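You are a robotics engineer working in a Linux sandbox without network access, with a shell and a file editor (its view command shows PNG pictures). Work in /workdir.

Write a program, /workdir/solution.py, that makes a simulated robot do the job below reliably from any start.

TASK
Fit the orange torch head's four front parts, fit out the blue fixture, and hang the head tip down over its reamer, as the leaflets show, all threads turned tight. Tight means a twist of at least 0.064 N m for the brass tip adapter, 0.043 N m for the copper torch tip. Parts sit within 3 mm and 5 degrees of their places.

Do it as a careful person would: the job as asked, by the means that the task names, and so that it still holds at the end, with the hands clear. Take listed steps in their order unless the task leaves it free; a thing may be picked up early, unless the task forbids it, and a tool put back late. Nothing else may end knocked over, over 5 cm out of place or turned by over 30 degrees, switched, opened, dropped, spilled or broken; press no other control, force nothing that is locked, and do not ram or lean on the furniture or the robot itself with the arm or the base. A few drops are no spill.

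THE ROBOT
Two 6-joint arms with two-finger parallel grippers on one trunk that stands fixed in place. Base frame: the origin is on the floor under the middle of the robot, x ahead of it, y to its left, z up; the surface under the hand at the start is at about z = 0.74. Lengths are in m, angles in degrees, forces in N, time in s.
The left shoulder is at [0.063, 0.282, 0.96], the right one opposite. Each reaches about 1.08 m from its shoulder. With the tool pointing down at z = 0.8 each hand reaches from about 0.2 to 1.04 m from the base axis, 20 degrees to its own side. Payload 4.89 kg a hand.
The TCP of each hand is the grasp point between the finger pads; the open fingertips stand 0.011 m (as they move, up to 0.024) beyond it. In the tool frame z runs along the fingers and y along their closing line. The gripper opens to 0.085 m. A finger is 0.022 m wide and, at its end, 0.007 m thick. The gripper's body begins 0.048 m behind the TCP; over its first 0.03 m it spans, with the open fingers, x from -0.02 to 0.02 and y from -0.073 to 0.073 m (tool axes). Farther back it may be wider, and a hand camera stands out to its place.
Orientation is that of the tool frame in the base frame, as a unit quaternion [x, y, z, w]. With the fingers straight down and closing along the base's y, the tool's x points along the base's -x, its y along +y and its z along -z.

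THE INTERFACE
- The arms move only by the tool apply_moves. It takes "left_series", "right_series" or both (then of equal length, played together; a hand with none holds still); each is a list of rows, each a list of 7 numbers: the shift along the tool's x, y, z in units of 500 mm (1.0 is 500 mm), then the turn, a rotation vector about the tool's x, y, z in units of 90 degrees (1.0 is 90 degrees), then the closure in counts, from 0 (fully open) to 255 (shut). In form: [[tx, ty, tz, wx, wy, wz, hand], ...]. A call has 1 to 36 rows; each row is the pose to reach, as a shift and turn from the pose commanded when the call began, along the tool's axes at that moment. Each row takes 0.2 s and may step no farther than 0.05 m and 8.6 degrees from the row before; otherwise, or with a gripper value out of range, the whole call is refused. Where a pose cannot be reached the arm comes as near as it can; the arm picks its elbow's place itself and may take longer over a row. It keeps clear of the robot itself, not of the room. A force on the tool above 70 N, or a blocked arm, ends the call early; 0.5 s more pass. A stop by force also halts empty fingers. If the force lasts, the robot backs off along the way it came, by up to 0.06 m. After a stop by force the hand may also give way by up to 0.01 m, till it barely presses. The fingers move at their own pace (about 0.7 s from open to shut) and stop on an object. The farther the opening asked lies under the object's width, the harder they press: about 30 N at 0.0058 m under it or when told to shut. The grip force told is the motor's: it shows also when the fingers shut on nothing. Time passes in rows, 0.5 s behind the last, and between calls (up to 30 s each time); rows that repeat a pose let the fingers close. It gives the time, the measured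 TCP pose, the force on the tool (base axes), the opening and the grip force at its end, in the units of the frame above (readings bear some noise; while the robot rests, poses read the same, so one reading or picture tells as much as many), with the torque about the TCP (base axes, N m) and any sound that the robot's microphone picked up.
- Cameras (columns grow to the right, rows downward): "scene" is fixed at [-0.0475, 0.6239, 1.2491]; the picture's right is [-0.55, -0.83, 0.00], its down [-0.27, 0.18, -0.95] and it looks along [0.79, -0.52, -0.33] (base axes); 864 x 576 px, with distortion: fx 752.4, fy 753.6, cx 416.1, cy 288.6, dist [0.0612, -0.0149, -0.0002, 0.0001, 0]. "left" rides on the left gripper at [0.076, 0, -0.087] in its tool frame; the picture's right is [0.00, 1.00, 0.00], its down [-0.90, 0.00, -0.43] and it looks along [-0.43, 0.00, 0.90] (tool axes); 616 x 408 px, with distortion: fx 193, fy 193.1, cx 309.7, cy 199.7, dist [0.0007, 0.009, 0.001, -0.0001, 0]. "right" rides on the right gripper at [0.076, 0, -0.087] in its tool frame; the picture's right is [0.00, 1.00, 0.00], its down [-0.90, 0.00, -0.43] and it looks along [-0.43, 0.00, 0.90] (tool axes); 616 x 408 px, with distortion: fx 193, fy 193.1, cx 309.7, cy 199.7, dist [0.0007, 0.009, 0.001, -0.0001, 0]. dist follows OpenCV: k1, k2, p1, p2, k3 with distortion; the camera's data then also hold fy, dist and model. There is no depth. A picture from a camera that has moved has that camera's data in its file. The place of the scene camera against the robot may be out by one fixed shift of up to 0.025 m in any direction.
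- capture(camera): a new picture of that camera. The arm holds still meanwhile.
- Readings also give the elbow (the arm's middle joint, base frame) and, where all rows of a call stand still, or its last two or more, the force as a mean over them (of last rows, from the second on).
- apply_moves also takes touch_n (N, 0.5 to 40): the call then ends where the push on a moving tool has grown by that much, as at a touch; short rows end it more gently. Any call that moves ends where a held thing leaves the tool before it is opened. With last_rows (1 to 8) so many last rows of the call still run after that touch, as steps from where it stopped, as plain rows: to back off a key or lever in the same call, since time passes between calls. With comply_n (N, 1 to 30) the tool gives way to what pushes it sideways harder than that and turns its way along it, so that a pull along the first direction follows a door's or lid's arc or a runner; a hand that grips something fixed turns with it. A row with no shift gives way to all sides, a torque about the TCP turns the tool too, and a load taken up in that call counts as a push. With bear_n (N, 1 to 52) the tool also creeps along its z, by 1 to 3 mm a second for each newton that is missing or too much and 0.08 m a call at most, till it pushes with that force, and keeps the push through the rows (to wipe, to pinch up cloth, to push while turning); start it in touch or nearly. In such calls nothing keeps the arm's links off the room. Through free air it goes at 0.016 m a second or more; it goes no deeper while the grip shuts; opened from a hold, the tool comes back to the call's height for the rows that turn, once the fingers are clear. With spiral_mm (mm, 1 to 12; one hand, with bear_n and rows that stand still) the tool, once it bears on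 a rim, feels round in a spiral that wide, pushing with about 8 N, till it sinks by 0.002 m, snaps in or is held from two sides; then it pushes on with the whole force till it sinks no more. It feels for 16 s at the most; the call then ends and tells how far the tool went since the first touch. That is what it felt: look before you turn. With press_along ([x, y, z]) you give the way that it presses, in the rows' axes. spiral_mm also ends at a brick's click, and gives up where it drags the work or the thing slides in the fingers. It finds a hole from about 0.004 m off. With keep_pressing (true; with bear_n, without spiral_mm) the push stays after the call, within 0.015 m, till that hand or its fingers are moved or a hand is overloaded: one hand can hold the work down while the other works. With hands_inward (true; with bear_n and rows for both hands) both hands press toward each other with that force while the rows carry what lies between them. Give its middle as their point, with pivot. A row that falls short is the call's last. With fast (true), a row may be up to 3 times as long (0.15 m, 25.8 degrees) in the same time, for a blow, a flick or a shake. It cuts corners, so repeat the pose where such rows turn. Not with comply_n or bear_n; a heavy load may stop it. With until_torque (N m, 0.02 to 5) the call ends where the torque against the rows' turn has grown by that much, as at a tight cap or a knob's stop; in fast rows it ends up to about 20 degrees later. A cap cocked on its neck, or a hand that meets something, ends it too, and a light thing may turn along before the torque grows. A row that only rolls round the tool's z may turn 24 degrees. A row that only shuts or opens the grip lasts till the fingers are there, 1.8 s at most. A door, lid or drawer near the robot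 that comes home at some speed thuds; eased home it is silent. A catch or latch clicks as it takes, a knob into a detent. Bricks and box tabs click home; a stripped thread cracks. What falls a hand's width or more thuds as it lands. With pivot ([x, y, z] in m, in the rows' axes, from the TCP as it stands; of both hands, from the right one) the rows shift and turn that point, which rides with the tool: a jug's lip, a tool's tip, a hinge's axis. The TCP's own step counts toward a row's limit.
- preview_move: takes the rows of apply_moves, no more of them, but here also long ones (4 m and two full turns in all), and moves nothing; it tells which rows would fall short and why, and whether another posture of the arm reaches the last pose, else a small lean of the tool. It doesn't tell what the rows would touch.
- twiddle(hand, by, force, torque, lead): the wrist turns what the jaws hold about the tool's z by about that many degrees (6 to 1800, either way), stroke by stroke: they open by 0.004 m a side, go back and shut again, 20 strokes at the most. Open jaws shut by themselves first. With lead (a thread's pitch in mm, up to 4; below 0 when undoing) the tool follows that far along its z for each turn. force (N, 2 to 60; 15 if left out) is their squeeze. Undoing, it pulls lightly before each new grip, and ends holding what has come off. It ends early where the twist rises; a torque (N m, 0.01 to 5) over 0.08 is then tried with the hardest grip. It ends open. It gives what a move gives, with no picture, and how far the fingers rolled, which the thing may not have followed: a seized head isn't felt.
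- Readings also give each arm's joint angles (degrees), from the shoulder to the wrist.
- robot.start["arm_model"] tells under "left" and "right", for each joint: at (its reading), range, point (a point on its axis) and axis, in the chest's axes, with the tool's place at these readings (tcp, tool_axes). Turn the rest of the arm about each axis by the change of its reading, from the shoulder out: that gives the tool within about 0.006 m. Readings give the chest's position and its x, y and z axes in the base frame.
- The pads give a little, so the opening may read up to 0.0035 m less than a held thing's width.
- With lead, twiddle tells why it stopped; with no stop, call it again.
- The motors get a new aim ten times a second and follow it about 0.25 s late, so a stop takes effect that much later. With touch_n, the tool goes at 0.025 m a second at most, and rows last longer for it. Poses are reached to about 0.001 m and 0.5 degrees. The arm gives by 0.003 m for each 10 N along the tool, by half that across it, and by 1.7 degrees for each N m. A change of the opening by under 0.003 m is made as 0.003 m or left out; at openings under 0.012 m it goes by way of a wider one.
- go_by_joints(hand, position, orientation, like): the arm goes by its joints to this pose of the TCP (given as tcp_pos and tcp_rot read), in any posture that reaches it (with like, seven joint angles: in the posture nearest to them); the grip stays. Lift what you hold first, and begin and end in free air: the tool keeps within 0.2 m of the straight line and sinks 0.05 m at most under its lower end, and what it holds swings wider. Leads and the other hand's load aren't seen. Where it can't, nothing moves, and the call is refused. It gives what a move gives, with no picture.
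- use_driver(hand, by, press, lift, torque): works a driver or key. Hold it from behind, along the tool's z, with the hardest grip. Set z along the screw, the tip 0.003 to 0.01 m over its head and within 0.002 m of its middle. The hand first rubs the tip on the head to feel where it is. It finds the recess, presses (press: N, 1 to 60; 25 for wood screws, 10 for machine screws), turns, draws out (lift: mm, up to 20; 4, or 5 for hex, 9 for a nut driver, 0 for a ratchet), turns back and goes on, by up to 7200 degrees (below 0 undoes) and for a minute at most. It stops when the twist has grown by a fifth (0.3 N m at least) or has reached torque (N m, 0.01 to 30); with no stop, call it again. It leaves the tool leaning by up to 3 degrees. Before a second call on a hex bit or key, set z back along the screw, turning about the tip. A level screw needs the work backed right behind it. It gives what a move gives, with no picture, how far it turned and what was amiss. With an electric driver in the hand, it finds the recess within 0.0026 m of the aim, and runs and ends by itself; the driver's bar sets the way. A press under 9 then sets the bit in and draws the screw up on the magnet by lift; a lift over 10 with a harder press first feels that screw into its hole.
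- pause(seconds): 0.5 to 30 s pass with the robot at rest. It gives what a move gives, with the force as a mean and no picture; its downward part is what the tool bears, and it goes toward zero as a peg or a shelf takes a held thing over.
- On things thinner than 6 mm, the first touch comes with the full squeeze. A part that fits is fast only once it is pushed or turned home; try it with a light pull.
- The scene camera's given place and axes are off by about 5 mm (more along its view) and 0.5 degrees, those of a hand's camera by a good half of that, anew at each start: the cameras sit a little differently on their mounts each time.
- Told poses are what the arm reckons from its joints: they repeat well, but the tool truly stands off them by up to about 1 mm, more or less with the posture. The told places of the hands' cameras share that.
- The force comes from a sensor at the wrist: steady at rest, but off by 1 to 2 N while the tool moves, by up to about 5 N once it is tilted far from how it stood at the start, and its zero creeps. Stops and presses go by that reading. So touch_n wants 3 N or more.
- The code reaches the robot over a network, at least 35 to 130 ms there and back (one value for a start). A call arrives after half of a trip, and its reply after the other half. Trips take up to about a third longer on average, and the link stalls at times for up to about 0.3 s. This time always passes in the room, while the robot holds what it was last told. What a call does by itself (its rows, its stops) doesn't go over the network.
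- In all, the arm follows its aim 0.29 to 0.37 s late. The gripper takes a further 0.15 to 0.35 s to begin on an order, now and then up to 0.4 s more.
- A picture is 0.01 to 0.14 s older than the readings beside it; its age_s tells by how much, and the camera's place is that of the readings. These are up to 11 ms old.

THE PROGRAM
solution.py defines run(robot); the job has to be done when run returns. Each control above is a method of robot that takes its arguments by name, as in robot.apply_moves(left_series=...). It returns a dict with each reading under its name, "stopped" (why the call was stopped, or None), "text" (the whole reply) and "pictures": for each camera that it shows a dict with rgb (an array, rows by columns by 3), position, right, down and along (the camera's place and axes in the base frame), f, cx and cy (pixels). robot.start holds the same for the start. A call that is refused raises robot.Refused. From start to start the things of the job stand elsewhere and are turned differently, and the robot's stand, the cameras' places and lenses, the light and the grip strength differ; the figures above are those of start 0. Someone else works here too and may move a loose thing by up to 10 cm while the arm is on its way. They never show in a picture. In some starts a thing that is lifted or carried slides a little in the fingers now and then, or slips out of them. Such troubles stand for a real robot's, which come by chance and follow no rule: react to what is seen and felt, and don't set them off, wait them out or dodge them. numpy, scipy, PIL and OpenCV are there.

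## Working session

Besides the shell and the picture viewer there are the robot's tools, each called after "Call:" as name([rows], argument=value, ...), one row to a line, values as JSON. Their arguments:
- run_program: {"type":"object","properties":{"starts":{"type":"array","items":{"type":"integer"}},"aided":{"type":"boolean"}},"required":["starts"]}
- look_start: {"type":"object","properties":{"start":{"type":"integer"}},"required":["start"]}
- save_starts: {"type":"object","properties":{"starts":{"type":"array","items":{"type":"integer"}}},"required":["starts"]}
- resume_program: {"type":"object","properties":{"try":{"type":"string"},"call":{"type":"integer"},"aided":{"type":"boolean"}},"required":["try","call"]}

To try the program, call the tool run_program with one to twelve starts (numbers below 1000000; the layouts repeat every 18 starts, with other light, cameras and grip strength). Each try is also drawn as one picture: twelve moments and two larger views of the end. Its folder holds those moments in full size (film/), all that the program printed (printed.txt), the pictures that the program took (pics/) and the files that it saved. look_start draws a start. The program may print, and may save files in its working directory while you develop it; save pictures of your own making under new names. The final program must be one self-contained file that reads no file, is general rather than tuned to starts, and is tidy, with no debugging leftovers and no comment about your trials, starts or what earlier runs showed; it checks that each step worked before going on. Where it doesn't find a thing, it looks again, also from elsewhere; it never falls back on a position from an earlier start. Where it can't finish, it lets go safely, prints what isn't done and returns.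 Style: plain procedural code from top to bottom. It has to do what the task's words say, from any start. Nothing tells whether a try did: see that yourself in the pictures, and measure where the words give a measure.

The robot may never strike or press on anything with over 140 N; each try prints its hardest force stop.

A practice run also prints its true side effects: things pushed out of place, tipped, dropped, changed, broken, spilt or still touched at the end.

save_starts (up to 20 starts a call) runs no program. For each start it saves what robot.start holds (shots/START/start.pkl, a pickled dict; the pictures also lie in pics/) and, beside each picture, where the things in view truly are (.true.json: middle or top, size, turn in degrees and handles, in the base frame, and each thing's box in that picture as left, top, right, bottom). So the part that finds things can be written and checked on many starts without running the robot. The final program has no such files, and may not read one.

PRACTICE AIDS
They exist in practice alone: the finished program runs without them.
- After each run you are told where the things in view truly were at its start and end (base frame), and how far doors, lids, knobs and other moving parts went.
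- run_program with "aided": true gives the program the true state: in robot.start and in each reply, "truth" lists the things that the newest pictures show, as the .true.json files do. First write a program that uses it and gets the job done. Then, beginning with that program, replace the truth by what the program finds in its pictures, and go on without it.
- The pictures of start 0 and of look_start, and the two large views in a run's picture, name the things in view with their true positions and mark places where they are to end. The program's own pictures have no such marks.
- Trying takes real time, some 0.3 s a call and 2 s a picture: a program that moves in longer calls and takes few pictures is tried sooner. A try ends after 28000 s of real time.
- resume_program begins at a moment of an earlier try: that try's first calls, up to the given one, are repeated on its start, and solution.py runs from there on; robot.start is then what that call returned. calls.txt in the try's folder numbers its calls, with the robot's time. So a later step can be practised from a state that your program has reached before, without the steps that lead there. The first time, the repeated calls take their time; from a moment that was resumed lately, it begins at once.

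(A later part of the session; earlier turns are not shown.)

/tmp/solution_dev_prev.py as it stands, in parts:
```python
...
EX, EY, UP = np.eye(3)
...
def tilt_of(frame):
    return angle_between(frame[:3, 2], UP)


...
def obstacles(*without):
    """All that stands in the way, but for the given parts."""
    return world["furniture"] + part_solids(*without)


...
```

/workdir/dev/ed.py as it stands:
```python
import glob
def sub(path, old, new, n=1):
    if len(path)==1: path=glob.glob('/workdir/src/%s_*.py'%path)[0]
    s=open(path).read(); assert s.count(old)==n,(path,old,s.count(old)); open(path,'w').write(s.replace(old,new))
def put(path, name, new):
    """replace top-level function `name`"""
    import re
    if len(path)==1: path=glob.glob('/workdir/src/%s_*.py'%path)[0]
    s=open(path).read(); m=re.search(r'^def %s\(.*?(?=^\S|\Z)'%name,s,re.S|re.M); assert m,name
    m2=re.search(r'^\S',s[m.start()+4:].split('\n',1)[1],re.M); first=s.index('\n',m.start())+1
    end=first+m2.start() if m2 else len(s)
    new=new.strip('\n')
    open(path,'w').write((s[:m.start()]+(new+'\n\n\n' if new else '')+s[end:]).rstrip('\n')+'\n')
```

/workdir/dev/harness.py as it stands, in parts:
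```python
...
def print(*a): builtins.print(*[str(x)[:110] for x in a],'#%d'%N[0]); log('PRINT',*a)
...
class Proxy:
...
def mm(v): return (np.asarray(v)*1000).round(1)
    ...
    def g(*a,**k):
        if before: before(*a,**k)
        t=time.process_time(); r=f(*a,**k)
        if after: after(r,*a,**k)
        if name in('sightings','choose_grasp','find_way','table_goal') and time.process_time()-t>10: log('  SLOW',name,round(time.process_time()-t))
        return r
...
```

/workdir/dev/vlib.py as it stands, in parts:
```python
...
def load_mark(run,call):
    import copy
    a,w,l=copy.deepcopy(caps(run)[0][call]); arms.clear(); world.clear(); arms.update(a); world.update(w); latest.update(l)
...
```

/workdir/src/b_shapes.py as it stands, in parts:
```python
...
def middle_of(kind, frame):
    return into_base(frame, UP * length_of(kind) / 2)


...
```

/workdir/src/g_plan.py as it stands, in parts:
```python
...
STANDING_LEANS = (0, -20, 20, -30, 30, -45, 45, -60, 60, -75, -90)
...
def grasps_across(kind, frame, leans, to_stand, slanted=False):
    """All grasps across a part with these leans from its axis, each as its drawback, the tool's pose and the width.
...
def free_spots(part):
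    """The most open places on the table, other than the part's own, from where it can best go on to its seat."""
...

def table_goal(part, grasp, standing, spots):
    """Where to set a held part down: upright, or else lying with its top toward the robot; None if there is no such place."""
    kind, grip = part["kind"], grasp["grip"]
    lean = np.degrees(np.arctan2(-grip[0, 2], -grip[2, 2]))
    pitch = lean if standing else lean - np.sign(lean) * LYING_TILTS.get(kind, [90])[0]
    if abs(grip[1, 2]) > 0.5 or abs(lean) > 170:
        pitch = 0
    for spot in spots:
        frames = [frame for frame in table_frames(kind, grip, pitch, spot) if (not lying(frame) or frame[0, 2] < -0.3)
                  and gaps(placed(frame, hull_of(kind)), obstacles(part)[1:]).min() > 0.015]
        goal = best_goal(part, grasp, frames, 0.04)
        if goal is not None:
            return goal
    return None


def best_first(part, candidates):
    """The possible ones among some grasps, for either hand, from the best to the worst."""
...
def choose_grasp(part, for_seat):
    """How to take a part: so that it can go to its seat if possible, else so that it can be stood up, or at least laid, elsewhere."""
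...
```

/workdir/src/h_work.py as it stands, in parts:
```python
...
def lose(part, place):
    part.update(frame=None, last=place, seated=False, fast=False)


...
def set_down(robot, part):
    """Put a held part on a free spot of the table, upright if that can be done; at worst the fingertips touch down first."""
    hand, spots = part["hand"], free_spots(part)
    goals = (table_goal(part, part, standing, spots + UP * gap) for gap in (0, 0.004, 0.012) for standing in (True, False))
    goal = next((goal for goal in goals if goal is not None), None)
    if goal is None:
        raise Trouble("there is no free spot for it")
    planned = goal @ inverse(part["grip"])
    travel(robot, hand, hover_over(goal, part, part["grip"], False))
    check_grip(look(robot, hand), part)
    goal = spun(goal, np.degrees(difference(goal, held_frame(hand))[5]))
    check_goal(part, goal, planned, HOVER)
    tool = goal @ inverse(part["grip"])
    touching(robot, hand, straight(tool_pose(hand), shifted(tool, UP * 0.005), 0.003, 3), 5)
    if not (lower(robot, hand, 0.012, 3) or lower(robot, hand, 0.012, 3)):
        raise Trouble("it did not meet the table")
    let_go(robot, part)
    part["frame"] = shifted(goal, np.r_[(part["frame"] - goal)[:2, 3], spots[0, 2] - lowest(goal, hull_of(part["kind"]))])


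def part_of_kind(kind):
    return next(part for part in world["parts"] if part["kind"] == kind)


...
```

```bash
cd /workdir && cat dev/harness.py | head -120; tail -60 runs/035_start62/log.txt | cut -c1-260
```

```text
# ======== DEV HARNESS ========
import pickle, copy, time, builtins, traceback, glob
np.set_printoptions(suppress=True, linewidth=200, precision=4)
LOG=open('log.txt','w'); T0=time.time()
def log(*a): builtins.print(*a,file=LOG,flush=True)
def print(*a): builtins.print(*[str(x)[:110] for x in a],'#%d'%N[0]); log('PRINT',*a)
N=[0]; STATES={}; META={}; TRUTH=[]
KIND={'reamer':'reamer','head rest':'rest','small oil flask':'flask','yellow spatter cup':'spatter cup','silver reserve nozzle':'reserve','orange torch head':'head','brass spray cup':'spray cup','brass tip adapter':'adapter','white gas diffuser':'diffuser','copper torch tip':'tip','copper torch nozzle':'nozzle'}
class Proxy:
    def __init__(s,r): s.r=r; s.start=r.start; s.Refused=r.Refused
    def __getattr__(s,name):
        def call(**k):
            try: r=getattr(s.r,name)(**k)
            except s.Refused as e: log('   REFUSED',name,e); raise
            N[0]+=1
            if name=='capture':
                h=k['camera']; TRUTH[:]=r.get('truth') or []
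                META[N[0]]={'hand':h,'latest':{a:b for a,b in latest.items() if a not in('pictures','arm_model','truth')},'truth':list(TRUTH),'state':copy.deepcopy((arms,world))}
                log('   #%d capture %s'%(N[0],h)); return r
            h=k.get('hand') or ('right' if 'right_series' in k else 'left')
            ex=[l for l in r['text'].split('\n') if not l.startswith(('left_','right_','chest','time_s','left joints','right joints'))]
            ex=' | '.join(l.replace('the force on the tool changed by as much as was asked','TOUCH').split('; the commanded pose')[0][:200] for l in ex)
            o={a:b for a,b in k.items() if not a.endswith('series') and a!='hand'}
            log('   #%d t%.0f %s%s %s n%d %s F%s w%.1f g%.0f %s'%(N[0],r['time_s'],'' if name=='apply_moves' else name,o or '',h[0],len(k.get(h+'_series',[])),r[h+'_tcp_pos'],r[h+'_contact_force'],r[h+'_width']*1000,r[h+'_grasp_force'],ex))
            return r
        return call
def mm(v): return (np.asarray(v)*1000).round(1)
def where(kind,F):
    if F is None: return 'None'
    c=middle_of('head' if kind=='torch' else kind,F); s='%s tilt %.1f az %.0f'%(mm(c),tilt_of(F),np.degrees(np.arctan2(F[1,2],F[0,2])))
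    ts=[t for t in TRUTH if KIND.get(t['name'])==kind.replace('torch','head')]
    if ts:
        t=min(ts,key=lambda t:np.linalg.norm(t['centre']-c)); s+=' ERR %s true tilt %s'%(mm(c-t['centre']),t['tilt'])
    return s
def save(): pickle.dump((STATES,META),open('states.pkl','wb'))
def wrap(name,before=None,after=None):
    f=globals()[name]
    def g(*a,**k):
        if before: before(*a,**k)
        t=time.process_time(); r=f(*a,**k)
        if after: after(r,*a,**k)
        if name in('sightings','choose_grasp','find_way','table_goal') and time.process_time()-t>10: log('  SLOW',name,round(time.process_time()-t))
        return r
    globals()[name]=g
def mark(robot,part):
    STATES[N[0]]=copy.deepcopy((arms,world,{a:b for a,b in latest.items() if a not in('pictures','truth')})); save(); log('MARK',part['kind'],N[0],'real %d'%(time.time()-T0))
LAST={}
def gripstr(G): return '%s lean %.1f side %.1f'%(mm(G[:3,3]),np.degrees(np.arctan2(-G[0,2],-G[2,2])),np.degrees(np.arcsin(np.clip(G[1,2],-1,1))))
wrap('fit',mark)
wrap('fit_part',None,lambda r,*a,**k:LAST.setdefault('fits',[]).append(r))
wrap('resting_fit',None,lambda r,v,kind,F,slack=0:slack in(0.0025,0.001) and log('  pregrasp',kind,'like %.2f'%r[1],'moved',mm(r[0][:3,3]-F[:3,3]),where(kind,r[0])))
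wrap('fit_fixture',None,lambda r,h,v,F,*a,**k:log('  fixture',h,len(v),'share %.2f'%r[1],mm(r[0][:3,3]),'yaw %.2f'%np.degrees(r[0][1,0]),mm(difference(np.eye(4),arms[h]['correction'])) if k.get('calibrate',True) else ''))
wrap('sightings',None,lambda r,v,p,*a,**k:log('  sight',p['kind'],len(v),'; '.join('%.2f %s'%(s,where(p['kind'],F).split(' ERR')[0]) for F,s in r[:2])))
wrap('inspect',None,lambda r,rb,p,f:log('  inspected',p['kind'],r,where(p['kind'],p['frame'])))
wrap('choose_grasp',None,lambda r,p,f:log('  NOGRASP',p['kind']) if r is None else log('  grasp',p['kind'],r['purpose'],r['hand'],'cost %.1f room %s'%(r['cost'],r['room']),gripstr(r['grip'])))
wrap('check_grip',lambda v,p,**k:LAST.update(g=p['grip'],fits=[]),lambda r,v,p,**k:log('  inhand',p['kind'],gripstr(LAST['g']),'->',gripstr(p['grip']),'shares %.2f %.2f'%(LAST['fits'][0][1],max(f[1] for f in LAST['fits'][1:])),where(p['kind'],held_frame(p['hand']))))
wrap('seat_in_view',None,lambda r,v,p:log('  seat',p['kind'],mm(r-seat_of(p)[:3,3]),'share %.2f'%LAST['fits'][-1][1]))
wrap('feel_in',lambda rb,p,s,n:LAST.update(seat=s,part=p),lambda r,rb,p,s,n:LAST.pop('seat'))
wrap('lower',None,lambda r,rb,h,*a:'seat' in LAST and arms[h]['load'] and log('  peck',LAST['part']['kind'],mm(lower_end(LAST['part']['kind'],held_frame(h))-lower_end(LAST['part']['kind'],LAST['seat']))))
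wrap('check_seat',None,lambda r,rb,p:log('  seated',p['kind'],'share %.2f'%LAST['fits'][-1][1],mm(p['frame'][:3,3]-seat_of(p)[:3,3]),where(p['kind'],p['frame'])))
wrap('check_neighbours',lambda v,p:LAST.update(n=[q['frame'] is None for q in world['parts']]),lambda r,v,p:[log('  GONE',q['kind']) for q,w in zip(world['parts'],LAST['n']) if q['frame'] is None and not w])
real_run=run
def run(robot):
    global prepare,survey
    if RESUME:
        a,w,l=pickle.load(open('/workdir/runs/%s/states.pkl'%RESUME[0],'rb'))[0][RESUME[1]]
        arms.update(a); world.update(w); latest.update(l); N[0]=RESUME[1]
        for p,(kind,seat,depth,home,step,push) in zip(world['steps'],JOB): p.update(push=push,seat=np.array(seat)*MM,depth=depth*MM,home=home*MM,step=step*MM)
        for p in world['steps']: p.setdefault('searches',0); p.setdefault('hand','left')
        prepare=survey=lambda r:None
    try: real_run(Proxy(robot))
    except Exception: log(traceback.format_exc()); builtins.print(traceback.format_exc()[-600:])
    finally: save(); log('END real %d'%(time.time()-T0))
   #301 t659  r n3 [0.5489, 0.0302, 0.8107] F[0.1, -0.1, 1.5] w40.5 g0 
   #302 capture right
  pregrasp diffuser like 0.65 moved [ 0.1  0.7 -0. ] [580.7  20.1 749.9] tilt 90.0 az 159 ERR [-0.3 -0.9 -0.1] true tilt 90
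   #303 t661  r n3 [0.5585, 0.0282, 0.794] F[0.0, -0.3, 1.1] w40.5 g0 
   #304 t662 {'touch_n': 8} r n1 [0.5584, 0.0282, 0.794] F[-0.2, -0.5, 1.3] w40.5 g0 
   #305 t663 {'touch_n': 8} r n1 [0.5584, 0.0282, 0.794] F[-0.1, -0.5, 1.3] w40.5 g0 
   #306 t664 {'touch_n': 8} r n1 [0.5589, 0.0267, 0.7939] F[-0.3, -0.4, 1.8] w40.5 g0 
   #307 t666 {'touch_n': 6} r n8 [0.5729, 0.0235, 0.7677] F[0.0, -0.6, 1.4] w40.5 g0 
   #308 t667  r n1 [0.5722, 0.0225, 0.7674] F[0.3, -1.0, 1.5] w20.1 g32 
   #309 capture right
   #310 t669  r n6 [0.5725, 0.0229, 0.8082] F[-0.2, -0.3, 1.0] w20.1 g32 
   #311 t672  r n8 [0.5871, 0.0677, 0.797] F[0.1, -0.3, 1.7] w20.1 g32 
   #312 capture right
  inhand diffuser [ 8.2  0.  24.6] lean 60.0 side -0.0 -> [ 9.   0.1 23.9] lean 60.6 side -0.0 shares 0.69 0.80 [596.   65.1 780.7] tilt 90.7 az 160 ERR [1.  0.1 0.7] true tilt 90
   #313 t675 {'touch_n': 5} r n9 [0.5868, 0.0668, 0.771] F[-0.1, -0.7, 1.7] w20.1 g32 
   #314 t677 {'touch_n': 3} r n16 [0.5868, 0.0669, 0.7669] F[0.2, -0.5, 2.4] w20.1 g32 stopped in row 9 (right hand): TOUCH
   #315 t679  r n1 [0.5868, 0.0669, 0.7669] F[0.1, -0.6, 1.6] w32.1 g0 
   #316 t680  r n5 [0.5635, 0.0753, 0.8104] F[0.7, -0.6, 1.1] w32.1 g0 
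MARK diffuser 316 real 794
  grasp diffuser lay right cost 9.3 room 0.02 [ 7.7  0.  25.1] lean 60.0 side -0.0
   #317 t686  r n3 [0.5634, 0.0752, 0.8113] F[0.1, -0.6, 0.7] w39.9 g0 
   #318 capture right
  pregrasp diffuser like 0.42 moved [-0.1  1.1  0. ] [595.2  64.9 750. ] tilt 90.0 az 163 ERR [-1.8 -6.1 -0. ] true tilt 90
   #319 t687  r n3 [0.5733, 0.0713, 0.7939] F[-0.2, -0.1, 1.7] w39.9 g0 
   #320 t688 {'touch_n': 8} r n1 [0.5721, 0.0718, 0.7939] F[-0.1, -0.5, 1.8] w39.9 g0 
   #321 t689 {'touch_n': 8} r n1 [0.5732, 0.0713, 0.7938] F[-0.3, -0.2, 1.6] w39.9 g0 
   #322 t690 {'touch_n': 8} r n1 [0.5718, 0.071, 0.7938] F[0.0, -0.1, 0.8] w39.9 g0 
   #323 t692 {'touch_n': 6} r n8 [0.5872, 0.0667, 0.7675] F[-0.2, -0.7, 1.0] w39.9 g0 
   #324 t694  r n1 [0.5872, 0.0667, 0.7675] F[-0.1, -0.6, 1.3] w19.2 g32 
   #325 capture right
   #326 t696  r n6 [0.587, 0.0669, 0.8079] F[-0.3, -0.3, 0.9] w19.2 g32 
   #327 t699  r n8 [0.5723, 0.0227, 0.7974] F[0.1, -0.6, 1.3] w19.2 g32 
   #328 capture right
  inhand diffuser [ 7.8 -0.  24.8] lean 59.9 side 0.0 -> [ 8.2  0.  25. ] lean 59.9 side 0.0 shares 0.84 0.89 [581.   20.2 779.9] tilt 90.1 az 160 ERR [1.  0.2 0.9] true tilt 90
   #329 t701 {'touch_n': 5} r n9 [0.5723, 0.0223, 0.7725] F[0.2, -0.4, 1.3] w19.2 g32 
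   #330 t704 {'touch_n': 3} r n16 [0.5723, 0.0222, 0.7673] F[0.5, -0.4, 2.3] w19.2 g32 stopped in row 10 (right hand): TOUCH
   #331 t705  r n1 [0.5723, 0.0222, 0.7673] F[0.3, -0.2, 1.8] w32.4 g0 
   #332 t707  r n5 [0.5492, 0.0308, 0.8102] F[0.5, -0.6, 0.8] w32.4 g0 
MARK diffuser 332 real 825
  grasp diffuser lay right cost 9.5 room 0.02 [ 7.7 -0.  25.1] lean 60.0 side -0.0
   #333 t711  r n3 [0.5494, 0.0306, 0.8115] F[0.3, -0.6, 0.8] w40.5 g0 
   #334 capture right
  pregrasp diffuser like 0.61 moved [-0.6 -1.  -0. ] [580.4  18.7 749.9] tilt 90.0 az 160 ERR [ 0.4 -0.3 -0.1] true tilt 90
   #335 t713  r n3 [0.5574, 0.0256, 0.794] F[-0.5, -0.2, 1.6] w40.5 g0 
   #336 t714 {'touch_n': 8} r n1 [0.5577, 0.0265, 0.7942] F[-0.4, -0.4, 1.7] w40.5 g0 
   #337 t716 {'touch_n': 6} r n8 [0.5731, 0.0212, 0.7677] F[0.2, -0.3, 1.6] w40.5 g0 
   #338 t717  r n1 [0.5731, 0.0212, 0.7677] F[0.3, -0.1, 1.9] w19.2 g32 
   #339 capture right
   #340 t719  r n6 [0.573, 0.0212, 0.8081] F[0.5, -0.5, 0.7] w19.2 g32 
   #341 t722  r n8 [0.5882, 0.0668, 0.7968] F[0.3, -0.5, 0.9] w19.2 g31 
   #342 capture right
  inhand diffuser [ 7.1  0.  24.4] lean 60.1 side -0.0 -> [ 7.1  0.  24.4] lean 60.1 side -0.0 shares 0.89 0.90 [595.7  64.7 779.2] tilt 90.2 az 160 ERR [0.7 0.7 0.2] true tilt 90
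   #343 t725 {'touch_n': 5} r n9 [0.5882, 0.0665, 0.7727] F[-0.1, -1.2, 1.3] w19.2 g32 
   #344 t727 {'touch_n': 3} r n15 [0.5882, 0.0666, 0.7672] F[0.3, 0.0, 2.4] w19.2 g32 stopped in row 10 (right hand): TOUCH
   #345 t729  r n1 [0.5882, 0.0666, 0.7672] F[0.0, -0.1, 2.0] w32.4 g0 
   #346 t730  r n5 [0.5645, 0.0753, 0.8104] F[0.1, -0.6, 1.3] w32.4 g0 
PRINT Stopped: the diffuser could not be fitted
   #347 t736  r n26 [0.398, -0.5196, 1.1206] F[0.3, 0.5, 0.4] w32.4 g0 
PRINT Not known to be in place: diffuser, tip, nozzle, reamer, rest, spray cup, flask, spatter cup, reserve, reserve, reserve, torch
END real 858
```

```bash
cd /workdir && cat dev/load.py; grep -n "" runs/035_start61/log.txt | sed -n '20,75p' | cut -c1-240
```

```text
import glob
for f in sorted(glob.glob('/workdir/src/*.py')): exec(compile(open(f).read(),f,'exec'))
exec(open('/workdir/dev/vlib.py').read())
20:   #18 capture right
21:   #19 t36  r n11 [0.7813, -0.168, 0.9152] F[0.7, 0.3, 1.4] w13.7 g0 
22:   #20 capture right
23:   #21 t40  r n16 [0.6138, 0.0206, 0.9166] F[1.2, -0.3, 1.1] w13.7 g0 
24:   #22 capture right
25:   #23 t44  r n16 [0.626, -0.0383, 0.9272] F[0.0, 0.3, 1.2] w13.7 g0 
26:   #24 capture right
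27:   #25 t49  r n16 [0.6135, -0.0958, 0.9156] F[-0.7, 0.8, 0.7] w13.7 g0 
28:   #26 capture right
29:  fixture right 3 share 0.76 [623.6 135.5 740. ] yaw 0.32 [ 2.   1.3 -5.3 -6.3 -0.9  0.2]
30:   #27 t54  r n19 [0.4004, -0.5189, 1.1202] F[1.0, -0.3, 0.7] w13.7 g0 
31:   #28 t59  l n24 [0.6235, 0.0301, 0.9252] F[0.3, -0.2, 0.7] w14.4 g0 
32:   #29 capture left
33:   #30 t63  l n16 [0.6267, 0.0123, 0.9261] F[0.4, 0.3, -0.4] w14.4 g0 
34:   #31 capture left
35:   #32 t67  l n16 [0.6128, -0.0464, 0.9168] F[0.5, -0.4, 0.6] w14.4 g0 
36:   #33 capture left
37:  fixture left 3 share 0.79 [625.6 136.  740. ] yaw -0.22 [ 0.7 -1.  -0.3 -0.6  3.5  1.6]
38:   #34 t72  l n20 [0.5347, 0.1658, 0.9138] F[0.1, 0.3, 0.4] w14.4 g0 
39:   #35 capture left
40:   #36 t76  l n11 [0.5363, 0.4058, 0.9132] F[0.2, -0.1, 0.7] w14.4 g0 
41:   #37 capture left
42:   #38 t78  l n9 [0.7865, 0.4061, 0.9135] F[-0.6, 0.2, 0.2] w14.4 g0 
43:   #39 capture left
44:   #40 t81  l n11 [0.7843, 0.1646, 0.9132] F[0.2, 0.0, 0.4] w14.4 g0 
45:   #41 capture left
46:  sight head 20 0.61 [624.5 135.7 854.3] tilt 0.0 az -104
47:  sight spatter cup 20 0.66 [ 646.9 -261.7  757.7] tilt 0.0 az -148
48:  sight flask 20 0.64 [ 455.7 -356.7  786.7] tilt 0.0 az -50
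49:  sight rest 20 0.61 [ 545.6 -329.4  800.8] tilt 0.0 az -21; 0.12 [429.5 -73.7 799.9] tilt 0.0 az -53
50:  sight nozzle 20 0.74 [512.1 249.9 776.2] tilt 0.0 az 4
51:  sight reserve 20 0.57 [ 731.5 -294.8  776.6] tilt 0.0 az -29; 0.52 [789.1 -39.8 776.1] tilt 0.0 az -5
52:  sight reserve 20 0.52 [789.1 -39.8 776.1] tilt 0.0 az -5; 0.51 [ 637.4 -444.   776. ] tilt 0.0 az 168
53:  sight reserve 20 0.51 [ 637.4 -444.   776. ] tilt 0.0 az 168; 0.21 [468.6 -71.8 776. ] tilt 0.0 az 30
54:  sight spray cup 20 0.78 [431.6 -80.7 753.1] tilt 0.0 az -47; 0.12 [817.6 205.9 752.9] tilt 0.0 az -17
55:  sight reamer 20 0.37 [695.7 231.2 752.6] tilt 90.0 az 110; 0.16 [ 377.6 -548.4  752.3] tilt 90.0 az 174
56:  SLOW sightings 14
57:  sight diffuser 20 0.65 [501.9  55.1 750.9] tilt 0.0 az -51; 0.22 [521.1 260.1 751. ] tilt 0.0 az -14
58:  sight adapter 20 0.66 [812.  207.6 756.6] tilt 0.0 az -70
59:  sight tip 20 0.50 [680.4 326.  766.8] tilt 0.0 az -71
60:   #42 t107  l n17 [0.6895, 0.1998, 0.8264] F[0.1, 0.1, 0.4] w14.4 g0 
61:   #43 capture left
62:   #44 t113  l n22 [0.7275, 0.2312, 0.8253] F[0.9, -0.3, 0.0] w14.4 g0 
63:   #45 capture left
64:   #46 t118  l n22 [0.6901, 0.2626, 0.8256] F[0.1, 0.4, 0.5] w14.4 g0 
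65:   #47 capture left
66:  sight reamer 3 0.43 [696.  231.7 752.4] tilt 90.0 az 111; 0.05 [695.7 255.2 776.7] tilt 0.0 az 5
67:  inspected reamer True [696.  231.7 752.4] tilt 90.0 az 111 ERR [-1.   1.7  0.4] true tilt 90
68:MARK adapter 47 real 173
69:  grasp adapter seat left cost 1.1 room 0.02 [ 0.   0.  34.5] lean -0.0 side -0.0
70:   #48 t126  l n19 [0.8128, 0.2072, 0.8243] F[-0.1, 0.2, 0.8] w32.4 g0 
71:   #49 capture left
72:  pregrasp adapter like 0.61 moved [ 0.1  0.4 -0. ] [812.1 208.  756.6] tilt 0.0 az -76 ERR [0.1 1.  0.6] true tilt 0
73:   #50 t127  l n3 [0.8117, 0.2077, 0.8046] F[0.4, -0.2, 0.5] w32.4 g0 
74:   #51 t130 {'touch_n': 6} l n8 [0.8119, 0.2084, 0.7755] F[-0.1, -0.2, 0.5] w32.4 g0 
75:   #52 t131  l n1 [0.8118, 0.2084, 0.7756] F[0.2, 0.3, 0.7] w12.1 g41 
```

```bash
cd /workdir && grep -v "^   #" runs/035_start62/log.txt | sed -n '/HARNESS DROP/,$p' | sed -n '/diffuser: HARNESS/,$p' | cut -c1-220 | head -50
```

```text
PRINT diffuser: HARNESS DROP
MARK diffuser 117 real 359
  sight diffuser 3 0.60 [343.1 508.4 750.1] tilt 90.0 az -8; 0.16 [479.2 405.4 751. ] tilt 0.0 az -115
  sight diffuser 3 0.59 [343.  508.6 749.9] tilt 90.0 az -7
  inspected diffuser True [343.  508.6 749.9] tilt 90.0 az 173 ERR [ 1.  -0.4 -0.1] true tilt 90
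  grasp diffuser lay left cost 11.0 room 0.02 [-11.    0.   16.3] lean -90.0 side 0.0
  pregrasp diffuser like 0.48 moved [ 1.1  0.2 -0. ] [344.1 508.5 749.9] tilt 90.0 az 175 ERR [ 2.1 -0.5 -0.1] true tilt 90
  inhand diffuser [-11.3  -0.1  16.7] lean -89.7 side -0.0 -> [-11.3   0.1  16.7] lean -89.6 side 0.0 shares 0.72 0.87 [594.1  64.2 779.9] tilt 89.8 az 160 ERR [ 2.1 -0.8 -0.1] true tilt 89
MARK diffuser 142 real 424
  grasp diffuser lay right cost 9.3 room 0.02 [ 7.7  0.  25. ] lean 60.0 side 0.0
  pregrasp diffuser like 0.64 moved [-1.4  1.7 -0. ] [594.4  66.7 750. ] tilt 90.0 az 160 ERR [ 0.4 -0.3 -0. ] true tilt 90
  inhand diffuser [ 8.3 -0.  24.7] lean 60.3 side -0.0 -> [ 8.5 -0.  24.8] lean 60.4 side -0.0 shares 0.83 0.83 [581.   19.6 779.6] tilt 90.3 az 160 ERR [-0.   0.6  0.6] true tilt 90
MARK diffuser 156 real 461
  grasp diffuser lay right cost 9.5 room 0.02 [ 7.7 -0.  25. ] lean 60.0 side -0.0
  pregrasp diffuser like 0.65 moved [-1.4 -3.2 -0. ] [579.3  16.5 750. ] tilt 90.0 az 161 ERR [ 0.3 -0.5 -0. ] true tilt 90
  inhand diffuser [ 8.   0.1 24.8] lean 60.0 side -0.0 -> [ 8.1  0.1 24.9] lean 60.0 side -0.0 shares 0.73 0.80 [596.1  64.5 780.2] tilt 89.9 az 160 ERR [0.1 0.5 0.2] true tilt 90
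MARK diffuser 169 real 487
  grasp diffuser lay right cost 9.3 room 0.02 [ 7.7 -0.  25. ] lean 60.0 side -0.0
  pregrasp diffuser like 0.44 moved [0.8 1.8 0. ] [596.4  66.2 750. ] tilt 90.0 az 162 ERR [-1.6 -4.8 -0. ] true tilt 90
  inhand diffuser [ 8.4 -0.  24.9] lean 60.2 side 0.0 -> [ 8.8  0.  24.5] lean 60.7 side 0.0 shares 0.80 0.88 [581.1  19.5 780. ] tilt 90.6 az 160 ERR [ 0.1  0.5 -0. ] true tilt 90
MARK diffuser 182 real 517
  grasp diffuser lay right cost 9.5 room 0.02 [ 7.7  0.  25. ] lean 60.0 side -0.0
  pregrasp diffuser like 0.63 moved [-1.2 -2.1 -0. ] [579.4  17.8 750. ] tilt 90.0 az 159 ERR [ 0.4 -0.2 -0. ] true tilt 90
  inhand diffuser [ 7.5  0.  24.5] lean 59.8 side 0.0 -> [ 7.7  0.  24.6] lean 59.8 side 0.0 shares 0.84 0.89 [595.9  65.  780. ] tilt 90.0 az 160 ERR [-0.1 -0.  -0. ] true tilt 91
MARK diffuser 198 real 548
  grasp diffuser lay right cost 9.3 room 0.02 [ 7.7  0.  25.1] lean 60.0 side -0.0
  pregrasp diffuser like 0.61 moved [ 0.  -0.1 -0. ] [595.8  64.  749.9] tilt 90.0 az 160 ERR [-0.2  0.  -0.1] true tilt 90
  inhand diffuser [ 8.5 -0.  24.9] lean 60.2 side 0.0 -> [ 8.2  0.  24.7] lean 60.3 side -0.0 shares 0.78 0.84 [580.9  20.4 779.9] tilt 90.2 az 160 ERR [-0.1  0.4 -0.1] true tilt 90
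MARK diffuser 214 real 579
  grasp diffuser lay right cost 9.5 room 0.02 [ 7.7  0.  25.1] lean 60.0 side -0.0
  pregrasp diffuser like 0.65 moved [ 0.8  2.4 -0. ] [581.1  22.1 749.9] tilt 90.0 az 160 ERR [ 0.1  0.1 -0.1] true tilt 90
  inhand diffuser [ 7.5  0.  25. ] lean 60.3 side 0.0 -> [ 7.4  0.  24.9] lean 60.3 side 0.0 shares 0.87 0.88 [595.7  64.9 780.3] tilt 90.3 az 160 ERR [ 0.7 -0.1 -0.7] true tilt 90
MARK diffuser 227 real 607
  grasp diffuser lay right cost 9.3 room 0.02 [ 7.7  0.  25. ] lean 60.0 side -0.0
  pregrasp diffuser like 0.61 moved [-0.  -0.4 -0. ] [595.9  64.5 749.9] tilt 90.0 az 159 ERR [ 0.9 -0.5 -0.1] true tilt 90
  inhand diffuser [ 7.7  0.  25.2] lean 60.0 side -0.0 -> [ 7.4  0.  25. ] lean 60.0 side -0.0 shares 0.82 0.83 [580.8  20.  779.6] tilt 90.1 az 160 ERR [-0.2  1.   0.6] true tilt 90
MARK diffuser 243 real 637
  grasp diffuser lay right cost 9.5 room 0.02 [ 7.7  0.  25. ] lean 60.0 side -0.0
  pregrasp diffuser like 0.63 moved [-0.1 -0.9 -0. ] [580.6  19.2 750. ] tilt 90.0 az 160 ERR [ 0.6  0.2 -0. ] true tilt 90
  inhand diffuser [ 7.9  0.  25.4] lean 60.1 side -0.0 -> [ 7.9  0.  25.4] lean 60.4 side -0.0 shares 0.73 0.81 [595.6  64.7 780.2] tilt 90.6 az 160 ERR [0.6 0.7 0.2] true tilt 90
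MARK diffuser 256 real 665
  grasp diffuser lay right cost 9.3 room 0.02 [ 7.7  0.  25.1] lean 60.0 side -0.0
  pregrasp diffuser like 0.65 moved [-1.6 -3.6 -0. ] [593.8  61.2 749.9] tilt 90.0 az 160 ERR [-0.2 -0.8 -0.1] true tilt 90
  inhand diffuser [ 8.4 -0.  24.5] lean 59.9 side -0.0 -> [ 8.5  0.  24.3] lean 60.5 side -0.0 shares 0.75 0.83 [580.8  19.  780.2] tilt 90.5 az 160 ERR [-0.2  0.   0.2] true tilt 90
MARK diffuser 270 real 695
  grasp diffuser lay right cost 9.5 room 0.02 [ 7.7  0.  25.1] lean 60.0 side -0.0
  pregrasp diffuser like 0.46 moved [-0.5 -1.4  0. ] [580.4  18.9 750. ] tilt 90.0 az 159 ERR [ 1.4  3.9 -0. ] true tilt 90
  inhand diffuser [ 7.9 -0.  25.6] lean 60.0 side 0.0 -> [ 8.8 -0.  25.4] lean 60.9 side 0.0 shares 0.80 0.87 [596.9  64.8 780.4] tilt 90.9 az 160 ERR [ 0.9 -0.2  0.4] true tilt 89
MARK diffuser 286 real 729
  grasp diffuser lay right cost 9.3 room 0.02 [ 7.7  0.  25.1] lean 60.0 side -0.0
```

```bash
cd /workdir && grep -v "^   #" runs/035_start61/log.txt | sed -n '/diffuser: HARNESS/,$p' | cut -c1-220 | head -70; cat dev/vlib.py
```

```text
PRINT diffuser: HARNESS DROP
MARK diffuser 112 real 370
  sight diffuser 3 0.54 [490.8  70.3 750. ] tilt 90.0 az 127; 0.34 [583.2 112.1 766. ] tilt 90.0 az 1
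  sight diffuser 3 0.55 [490.8  70.3 749.8] tilt 90.0 az -54; 0.03 [507.4  48.7 751.1] tilt 0.0 az 133
  inspected diffuser True [490.8  70.3 749.8] tilt 90.0 az 126 ERR [-0.2  1.3 -0.2] true tilt 90
  grasp diffuser stand left cost 8.7 room 0.02 [-8.1  0.  31. ] lean -45.0 side 0.0
  pregrasp diffuser like 0.48 moved [ 0.1  0.3 -0. ] [490.9  70.6 749.8] tilt 90.0 az 126 ERR [-0.1  1.6 -0.2] true tilt 90
  inhand diffuser [-8.8  0.2 30.7] lean -45.1 side -0.0 -> [-8.7  0.1 30.8] lean -45.1 side -0.0 shares 0.84 0.85 [449.9  31.4 781.5] tilt 0.3 az 31 ERR [-0.1 -0.6  2.5] true tilt 0
MARK diffuser 140 real 438
  grasp diffuser seat left cost 1.4 room 0.02 [ 0.   0.  29.3] lean 0.0 side 0.0
  pregrasp diffuser like 0.67 moved [-0.3  0.8 -0. ] [450.1  32.4 751. ] tilt 0.0 az -150 ERR [ 0.1  0.4 -0. ] true tilt 0
PRINT diffuser: stopped in row 11 (left hand): the held thing left the tool; the commanded pose is now the measured one
MARK diffuser 149 real 458
  sight diffuser 3 0.32 [584.7 153.4 765.9] tilt 90.0 az 179; 0.31 [572.6 114.2 765.9] tilt 90.0 az 178
  sight diffuser 3 0.48 [562.3 145.8 766. ] tilt 90.0 az -0; 0.29 [586.2 155.5 766. ] tilt 90.0 az 165
  inspected diffuser True [562.3 145.8 766. ] tilt 90.0 az 180 ERR [540.3 313.8 710. ] true tilt 90
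  grasp diffuser stand left cost 7.9 room 0.02 [-8.1  0.  31. ] lean -45.0 side 0.0
  pregrasp diffuser like -0.23 moved [ 0.1  0.2 -0. ] [562.4 145.1 766. ] tilt 90.0 az -175 ERR [540.4 313.1 710. ] true tilt 90
PRINT diffuser: it is no longer where it was
MARK diffuser 164 real 513
  sight diffuser 11 0.33 [ 379.8 -576.   750. ] tilt 90.0 az 151; 0.22 [ 742.2 -303.6  751. ] tilt 0.0 az -165
  sight diffuser 3 0.19 [ 382.3 -597.8  749.9] tilt 90.0 az -15; 0.14 [ 391.6 -559.1  751. ] tilt 0.0 az -3
  sight diffuser 3 0.10 [ 744.8 -301.1  751. ] tilt 0.0 az 132; -0.02 [ 726.8 -276.   750. ] tilt 90.0 az -154
  sight diffuser 3 0.24 [516.8 266.7 751. ] tilt 0.0 az 81; 0.07 [491.5 268.4 751. ] tilt 0.0 az -11
  sight diffuser 3 0.44 [ 391.6 -540.2  750. ] tilt 90.0 az -178; 0.16 [ 390.6 -611.3  751. ] tilt 0.0 az -164
  inspected diffuser True [ 391.6 -540.2  750. ] tilt 90.0 az -178 ERR [ 369.6 -372.2  694. ] true tilt 90
  grasp diffuser lay right cost 11.0 room 0.02 [-11.    0.   16.3] lean -90.0 side 0.0
  pregrasp diffuser like 0.12 moved [-0.6 -1.9 -0. ] [ 391.1 -541.8  750. ] tilt 90.0 az 180 ERR [ 369.1 -373.8  694. ] true tilt 90
PRINT diffuser: it is no longer where it was
MARK diffuser 217 real 655
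  sight diffuser 3 0.36 [ 391.9 -632.5  750. ] tilt 90.0 az -8; 0.29 [ 581.2 -652.1  749.9] tilt 90.0 az 174
  sight diffuser 3 0.19 [ 392.5 -657.9  749.9] tilt 90.0 az -91; 0.17 [ 419.5 -658.2  749.9] tilt 90.0 az 90
  sight diffuser 3 0.20 [ 604.3 -659.7  749.9] tilt 90.0 az 90; 0.13 [ 557.9 -664.1  750. ] tilt 90.0 az -137
  sight diffuser 3 0.13 [ 386.4 -442.   750. ] tilt 90.0 az 163; 0.12 [ 374.  -385.4  750. ] tilt 90.0 az -14
  sight diffuser 3 0.36 [ 422.5 -660.3  749.9] tilt 90.0 az 90; 0.35 [ 396.3 -659.5  749.9] tilt 90.0 az -96
  inspected diffuser True [ 422.5 -660.3  749.9] tilt 90.0 az -90 ERR [ 400.5 -492.3  693.9] true tilt 90
  grasp diffuser stand right cost 8.7 room 0.02 [ 8.1  0.  31. ] lean 45.0 side 0.0
  pregrasp diffuser like -0.01 moved [-0.1  4.3  0. ] [ 422.3 -656.   749.9] tilt 90.0 az -90 ERR [ 400.3 -488.   693.9] true tilt 90
PRINT diffuser: it is no longer where it was
MARK diffuser 252 real 765
  sight diffuser 3 0.35 [ 565.1 -660.9  750. ] tilt 90.0 az 92; 0.34 [ 609.6 -659.9  750. ] tilt 90.0 az -89
  sight diffuser 3 0.13 [ 556.7 -658.7  749.9] tilt 90.0 az -81; 0.12 [ 527.4 -658.3  750. ] tilt 90.0 az -90
  sight diffuser 3 0.17 [ 575.7 -668.3  749.9] tilt 90.0 az 48; 0.14 [ 642.9 -658.1  749.9] tilt 90.0 az -97
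  sight diffuser 3 0.16 [ 484.7 -669.4  749.9] tilt 90.0 az -140; 0.06 [ 536.  -660.4  750.9] tilt 0.0 az -87
  sight diffuser 3 0.30 [ 571.9 -696.9  750. ] tilt 90.0 az 89; 0.27 [ 535.9 -659.2  750. ] tilt 90.0 az 89
  inspected diffuser True [ 571.9 -696.9  750. ] tilt 90.0 az 89 ERR [ 549.9 -528.9  694. ] true tilt 90
  grasp diffuser stand right cost 8.7 room 0.02 [-8.1  0.  31. ] lean -45.0 side 0.0
  pregrasp diffuser like 0.07 moved [-0.1  1.2 -0.1] [ 571.7 -695.7  749.9] tilt 90.0 az 89 ERR [ 549.7 -527.7  693.9] true tilt 90
PRINT diffuser: it is no longer where it was
MARK diffuser 286 real 860
  sight diffuser 11 0.31 [ 383.  -570.2  750. ] tilt 90.0 az 153; 0.19 [ 742.7 -307.   751. ] tilt 0.0 az -164
  sight diffuser 3 0.19 [ 382.8 -596.3  750. ] tilt 90.0 az -15; 0.16 [ 377.2 -568.3  750. ] tilt 90.0 az 153
  sight diffuser 3 0.10 [ 745.6 -297.4  751. ] tilt 0.0 az -140
  sight diffuser 3 0.15 [518.  266.4 751. ] tilt 0.0 az -40; 0.07 [541.7 248.7 751. ] tilt 0.0 az 147
  sight diffuser 3 0.49 [ 370.6 -605.3  749.9] tilt 90.0 az 1; 0.16 [ 391.  -537.9  751. ] tilt 0.0 az 128
  inspected diffuser True [ 370.6 -605.3  749.9] tilt 90.0 az 1 ERR [ 348.6 -437.3  693.9] true tilt 90
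  grasp diffuser stand right cost 8.6 room 0.02 [ 8.1  0.  31. ] lean 45.0 side -0.0
  pregrasp diffuser like 0.15 moved [ 2.1 -1.3 -0. ] [ 372.8 -606.6  749.9] tilt 90.0 az 1 ERR [ 350.8 -438.6  693.9] true tilt 90
PRINT diffuser: it is no longer where it was
MARK diffuser 338 real 993
  sight diffuser 3 0.44 [ 392.5 -634.3  749.9] tilt 90.0 az -180; 0.38 [ 572.7 -659.6  749.9] tilt 90.0 az 90
  sight diffuser 3 0.20 [ 393.2 -658.5  749.9] tilt 90.0 az 89; 0.16 [ 392.  -632.3  750. ] tilt 90.0 az 157
  sight diffuser 3 0.16 [ 603.  -659.2  749.9] tilt 90.0 az -78; 0.10 [ 537.7 -657.9  750. ] tilt 90.0 az 91
  sight diffuser 3 0.28 [ 393.4 -639.8  749.9] tilt 90.0 az -90; 0.13 [ 425.4 -673.2  749.9] tilt 90.0 az -33
  sight diffuser 3 0.38 [ 426.1 -660.8  750. ] tilt 90.0 az 90; 0.37 [ 400.8 -660.7  750. ] tilt 90.0 az -91
  inspected diffuser True [ 426.1 -660.8  750. ] tilt 90.0 az -90 ERR [ 404.1 -492.8  694. ] true tilt 90
  grasp diffuser stand right cost 9.1 room 0.02 [ 3.4  0.  31.9] lean 30.0 side -0.0
  pregrasp diffuser like 0.05 moved [0.2 1.9 0. ] [ 426.4 -658.9  750. ] tilt 90.0 az -90 ERR [ 404.4 -490.9  694. ] true tilt 90
PRINT diffuser: it is no longer where it was
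MARK diffuser 372 real 1098
import pickle,sys,time,glob,json
from PIL import Image, ImageDraw
np.set_printoptions(suppress=True,linewidth=200,precision=4)
def load_start(s):
    d=pickle.load(open(f'/workdir/shots/{s}/start.pkl','rb')); latest.update(d); learn_arms(d); return d
def load_views(run):
    V=[]
    for p in pickle.load(open(f'/workdir/runs/{run}/shots.pkl','rb')):
        if p['hand']!='scene':
            h=p['hand']; latest[h+'_width']=p['width']; latest[h+'_tcp_pos']=p['tool'][:3,3]; latest[h+'_tcp_rot']=Rotation.from_matrix(p['tool'][:3,:3]).as_quat()
        v=make_view(p['hand'],p); v['tag']=p['tag']; v['truth']=p['truth']; v['tool']=p.get('tool'); V.append(v)
    return V
def plane_pic(v,origin,ex,ey,xr,yr,ppm,gain=1.0,grid=10):
    xs=np.arange(xr[0],xr[1],1/ppm); ys=np.arange(yr[1],yr[0],-1/ppm)
    P=np.array(origin)+(xs[None,:,None]*ex+ys[:,None,None]*ey)*MM
    px=project(v,P).astype(np.float32)
    im=cv2.remap(v['smooth'],px,None,cv2.INTER_CUBIC)
    im=Image.fromarray(np.clip(im*gain,0,255).astype(np.uint8)); d=ImageDraw.Draw(im)
    for x in range(int(np.ceil(xr[0]/grid))*grid,int(xr[1]),grid):
        u=(x-xr[0])*ppm; d.line([(u,0),(u,5)],fill=(0,255,0)); d.text((u-6,6),str(x),fill=(255,255,0))
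        for y in range(int(np.ceil(yr[0]/grid))*grid,int(yr[1]),grid):
            w=(yr[1]-y)*ppm; d.point([(u,w),(u+1,w),(u-1,w),(u,w+1),(u,w-1)],fill=(0,255,0))
    for y in range(int(np.ceil(yr[0]/grid))*grid,int(yr[1]),grid):
        w=(yr[1]-y)*ppm; d.text((1,w-5),str(y),fill=(255,255,0))
    return im
def montage(ims,cols,out):
    rows=[ims[i:i+cols] for i in range(0,len(ims),cols)]
    m=Image.new('RGB',(max(sum(i.width for i in r) for r in rows),sum(max(i.height for i in r) for r in rows)))
    y=0
    for r in rows:
        x=0
        for i in r: m.paste(i,(x,y)); x+=i.width
        y+=max(i.height for i in r)
    m.save(out); print(m.size)
KIND={'reamer':'reamer','head rest':'rest','small oil flask':'flask','yellow spatter cup':'spatter cup','silver reserve nozzle':'reserve','orange torch head':'head','brass spray cup':'spray cup','brass tip adapter':'adapter','white gas diffuser':'diffuser','copper torch tip':'tip','copper torch nozzle':'nozzle'}
def overlay(v,kind,F,size=300,gain=1.3,pad=10,label=None,dots=True):
    px,n=edge_pixels(v,F,visible_outline(v,kind,F,()))
    al=project(v,into_base(F,rims_of(kind)[:,:3])); al=al[al[:,0]>-500]
    if len(al)==0: al=np.array([[0,0],[616,408.]])
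    al=np.clip(al,0,[616,408]); c=(al.min(0)+al.max(0))/2; half=(al.max(0)-al.min(0)).max()/2+pad; s=size/(2*half)
    M=np.array([[s,0,-s*(c[0]-half)],[0,s,-s*(c[1]-half)]])
    im=cv2.warpAffine(np.clip(v['smooth']*gain,0,255).astype(np.uint8),M,(size,size),flags=cv2.INTER_CUBIC)
    for u in (px@M[:,:2].T+M[:,2])[:9999*dots]: cv2.circle(im,tuple(np.round(u).astype(int).tolist()),int(size>250),(0,255,0),-1)
    im=Image.fromarray(im)
    if label: ImageDraw.Draw(im).text((3,3),label,fill=(255,255,0))
    return im
def truth_frame(t):
    k=KIND[t['name']]
    R=turn(UP,t['yaw']+(90 if k=='spatter cup' else 0))
    return pose(np.array(t['centre'])-R[:,2]*length_of(k)/2,R)
def true_holder(s):
    return np.array(HOLDERS[s%18])
RUNS={s:('012' if s in(8,14) else '013')+'_start%d'%s for s in (2,4,5,7,8,11,12,13,14,15)}
import os
RUNS2={102:'014_start2',104:'014_start4',112:'014_start12'}
def load_survey(s):
    RUNS={**globals()['RUNS'],**RUNS2}
    d,T=pickle.load(open(f'/workdir/runs/{RUNS[s]}/start.pkl','rb')); latest.update(d); learn_arms(d)
    V0=[make_view(h,d['pictures'][h]) for h in HANDS]; V=load_views(RUNS[s])
    c=f'/workdir/runs/{RUNS[s]}/cal.pkl'
    if not os.path.exists(c):
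        F=find_fixture(V0); fx={}
        for h in HANDS: fx[h],sh=fit_fixture(h,[v for v in V if v['hand']==h],F,(8,8,6,5,4,3,2,1.5,1.5,1.5))
        pickle.dump((fx,{h:arms[h]['correction'] for h in HANDS}),open(c,'wb'))
    fx,co=pickle.load(open(c,'rb'))
    for h in HANDS: arms[h]['correction']=co[h]; arms[h]['fixture']=fx[h]
    world.clear(); world['fixture']=fx['left']
    return V0,V,list(T.values())
_RUNC={}
def caps(run):
    if run not in _RUNC:
        S,M=pickle.load(open(f'/workdir/runs/{run}/states.pkl','rb'))
        fs=sorted(glob.glob(f'/workdir/runs/{run}/pics/*.png'),key=lambda f:int(os.path.basename(f).split('_')[0]))
        _RUNC[run]=(S,M,dict(zip(sorted(M),fs[len(fs)-len(M):])))
    return _RUNC[run]
def load_cap(run,call):
    import copy
    S,M,F=caps(run); m=M[call]; a,w=copy.deepcopy(m['state']); arms.clear(); world.clear(); arms.update(a); world.update(w); latest.update(m['latest'])
    p=json.load(open(F[call][:-3]+'json')); p['rgb']=np.array(Image.open(F[call]).convert('RGB')); assert m['hand'] in F[call]
    v=make_view(m['hand'],p); v['truth']=m['truth']; v['file']=F[call]; return v
def load_mark(run,call):
    import copy
    a,w,l=copy.deepcopy(caps(run)[0][call]); arms.clear(); world.clear(); arms.update(a); world.update(w); latest.update(l)
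def calls_before(run,word):
    out=[]; last=None
    for l in open(f'/workdir/runs/{run}/log.txt'):
        if 'capture' in l: last=int(l.split()[0][1:])
        elif l.strip().startswith(word): out.append(last)
    return out
def true_of(v,kind,near):
    ts=[t for t in v['truth'] if KIND.get(t['name'])==kind.replace('torch','head')]
    return min(ts,key=lambda t:np.linalg.norm(t['centre']-near)) if ts else None
def mm(v): return (np.asarray(v)*1000).round(1)
```

```bash
cd /workdir && cp -r src /tmp/src_034 && cat > /tmp/e1.py <<'EOF'
exec(open('/workdir/dev/ed.py').read())
sub('g','''def table_goal(part, grasp, standing, spots):
    """Where to set a held part down: upright, or else lying with its top toward the robot; None if there is no such place."""
''','''def handy(part, frame):
    """Whether a part in this pose would be upright, or open to a grasp that stands it up."""
    return tilt_of(frame) < 20 or any(best_first(dict(part, frame=frame), grasps_across(part["kind"], frame, STANDING_LEANS, True)))


def table_goal(part, grasp, standing, spots, choosy=False):
    """Where to set a held part down: upright, or else lying with its top toward the robot; None if there is no such place."""
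''')
sub('g','''obstacles(part)[1:]).min() > 0.015]
''','''obstacles(part)[1:]).min() > 0.015 and (not choosy or handy(part, frame))]
''')
sub('h','''    goals = (table_goal(part, part, standing, spots + UP * gap) for gap in (0, 0.004, 0.012) for standing in (True, False))
''','''    goals = (table_goal(part, part, standing, spots + UP * gap, choosy)
             for gap in (0, 0.004, 0.012) for standing, choosy in ((True, False), (False, True), (False, False)))
''')
EOF
python3 /tmp/e1.py && cat > /tmp/t1.py <<'EOF'
exec(open('/workdir/dev/load.py').read())
import time
for mark in (142,156):
    load_mark('035_start62',mark)
    part=part_of_kind('diffuser'); g=choose_grasp(part,True); print(g['purpose'],g['hand'])
    part.update(g); lose(part,middle_of('diffuser',part['frame'])); spots=free_spots(part); print(mm(spots))
    for choosy in (False,True):
        t=time.time(); F=table_goal(part,part,False,spots,choosy); print(choosy,mm(F[:3,3]),np.degrees(np.arctan2(F[1,2],F[0,2])),handy(part,F),time.time()-t)
    part['frame']=F; g=choose_grasp(part,True); print(g['purpose'],g['hand'],g['cost'])
EOF
python3 /tmp/t1.py
```

```text
lay right
[[580.6  19.7 740. ]
 [580.7 -70.3 740. ]
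 [250.6  34.6 740. ]
 [250.6 124.6 740. ]
 [250.5 214.6 740. ]]
False [591.  16. 750.] 160.0 True 0.6934049129486084
True [591.  16. 750.] 160.0 True 5.466225624084473
lay right 9.486873188581619
lay right
[[ 595.6   64.7  740. ]
 [ 580.7  -25.3  740. ]
 [ 250.6   34.6  740. ]
 [ 250.6  124.6  740. ]
 [ 580.7 -115.3  740. ]]
False [606.  61. 750.] 160.0 True 1.3969757556915283
True [606.  61. 750.] 160.0 True 6.535014390945435
lay right 9.270947874993997
```

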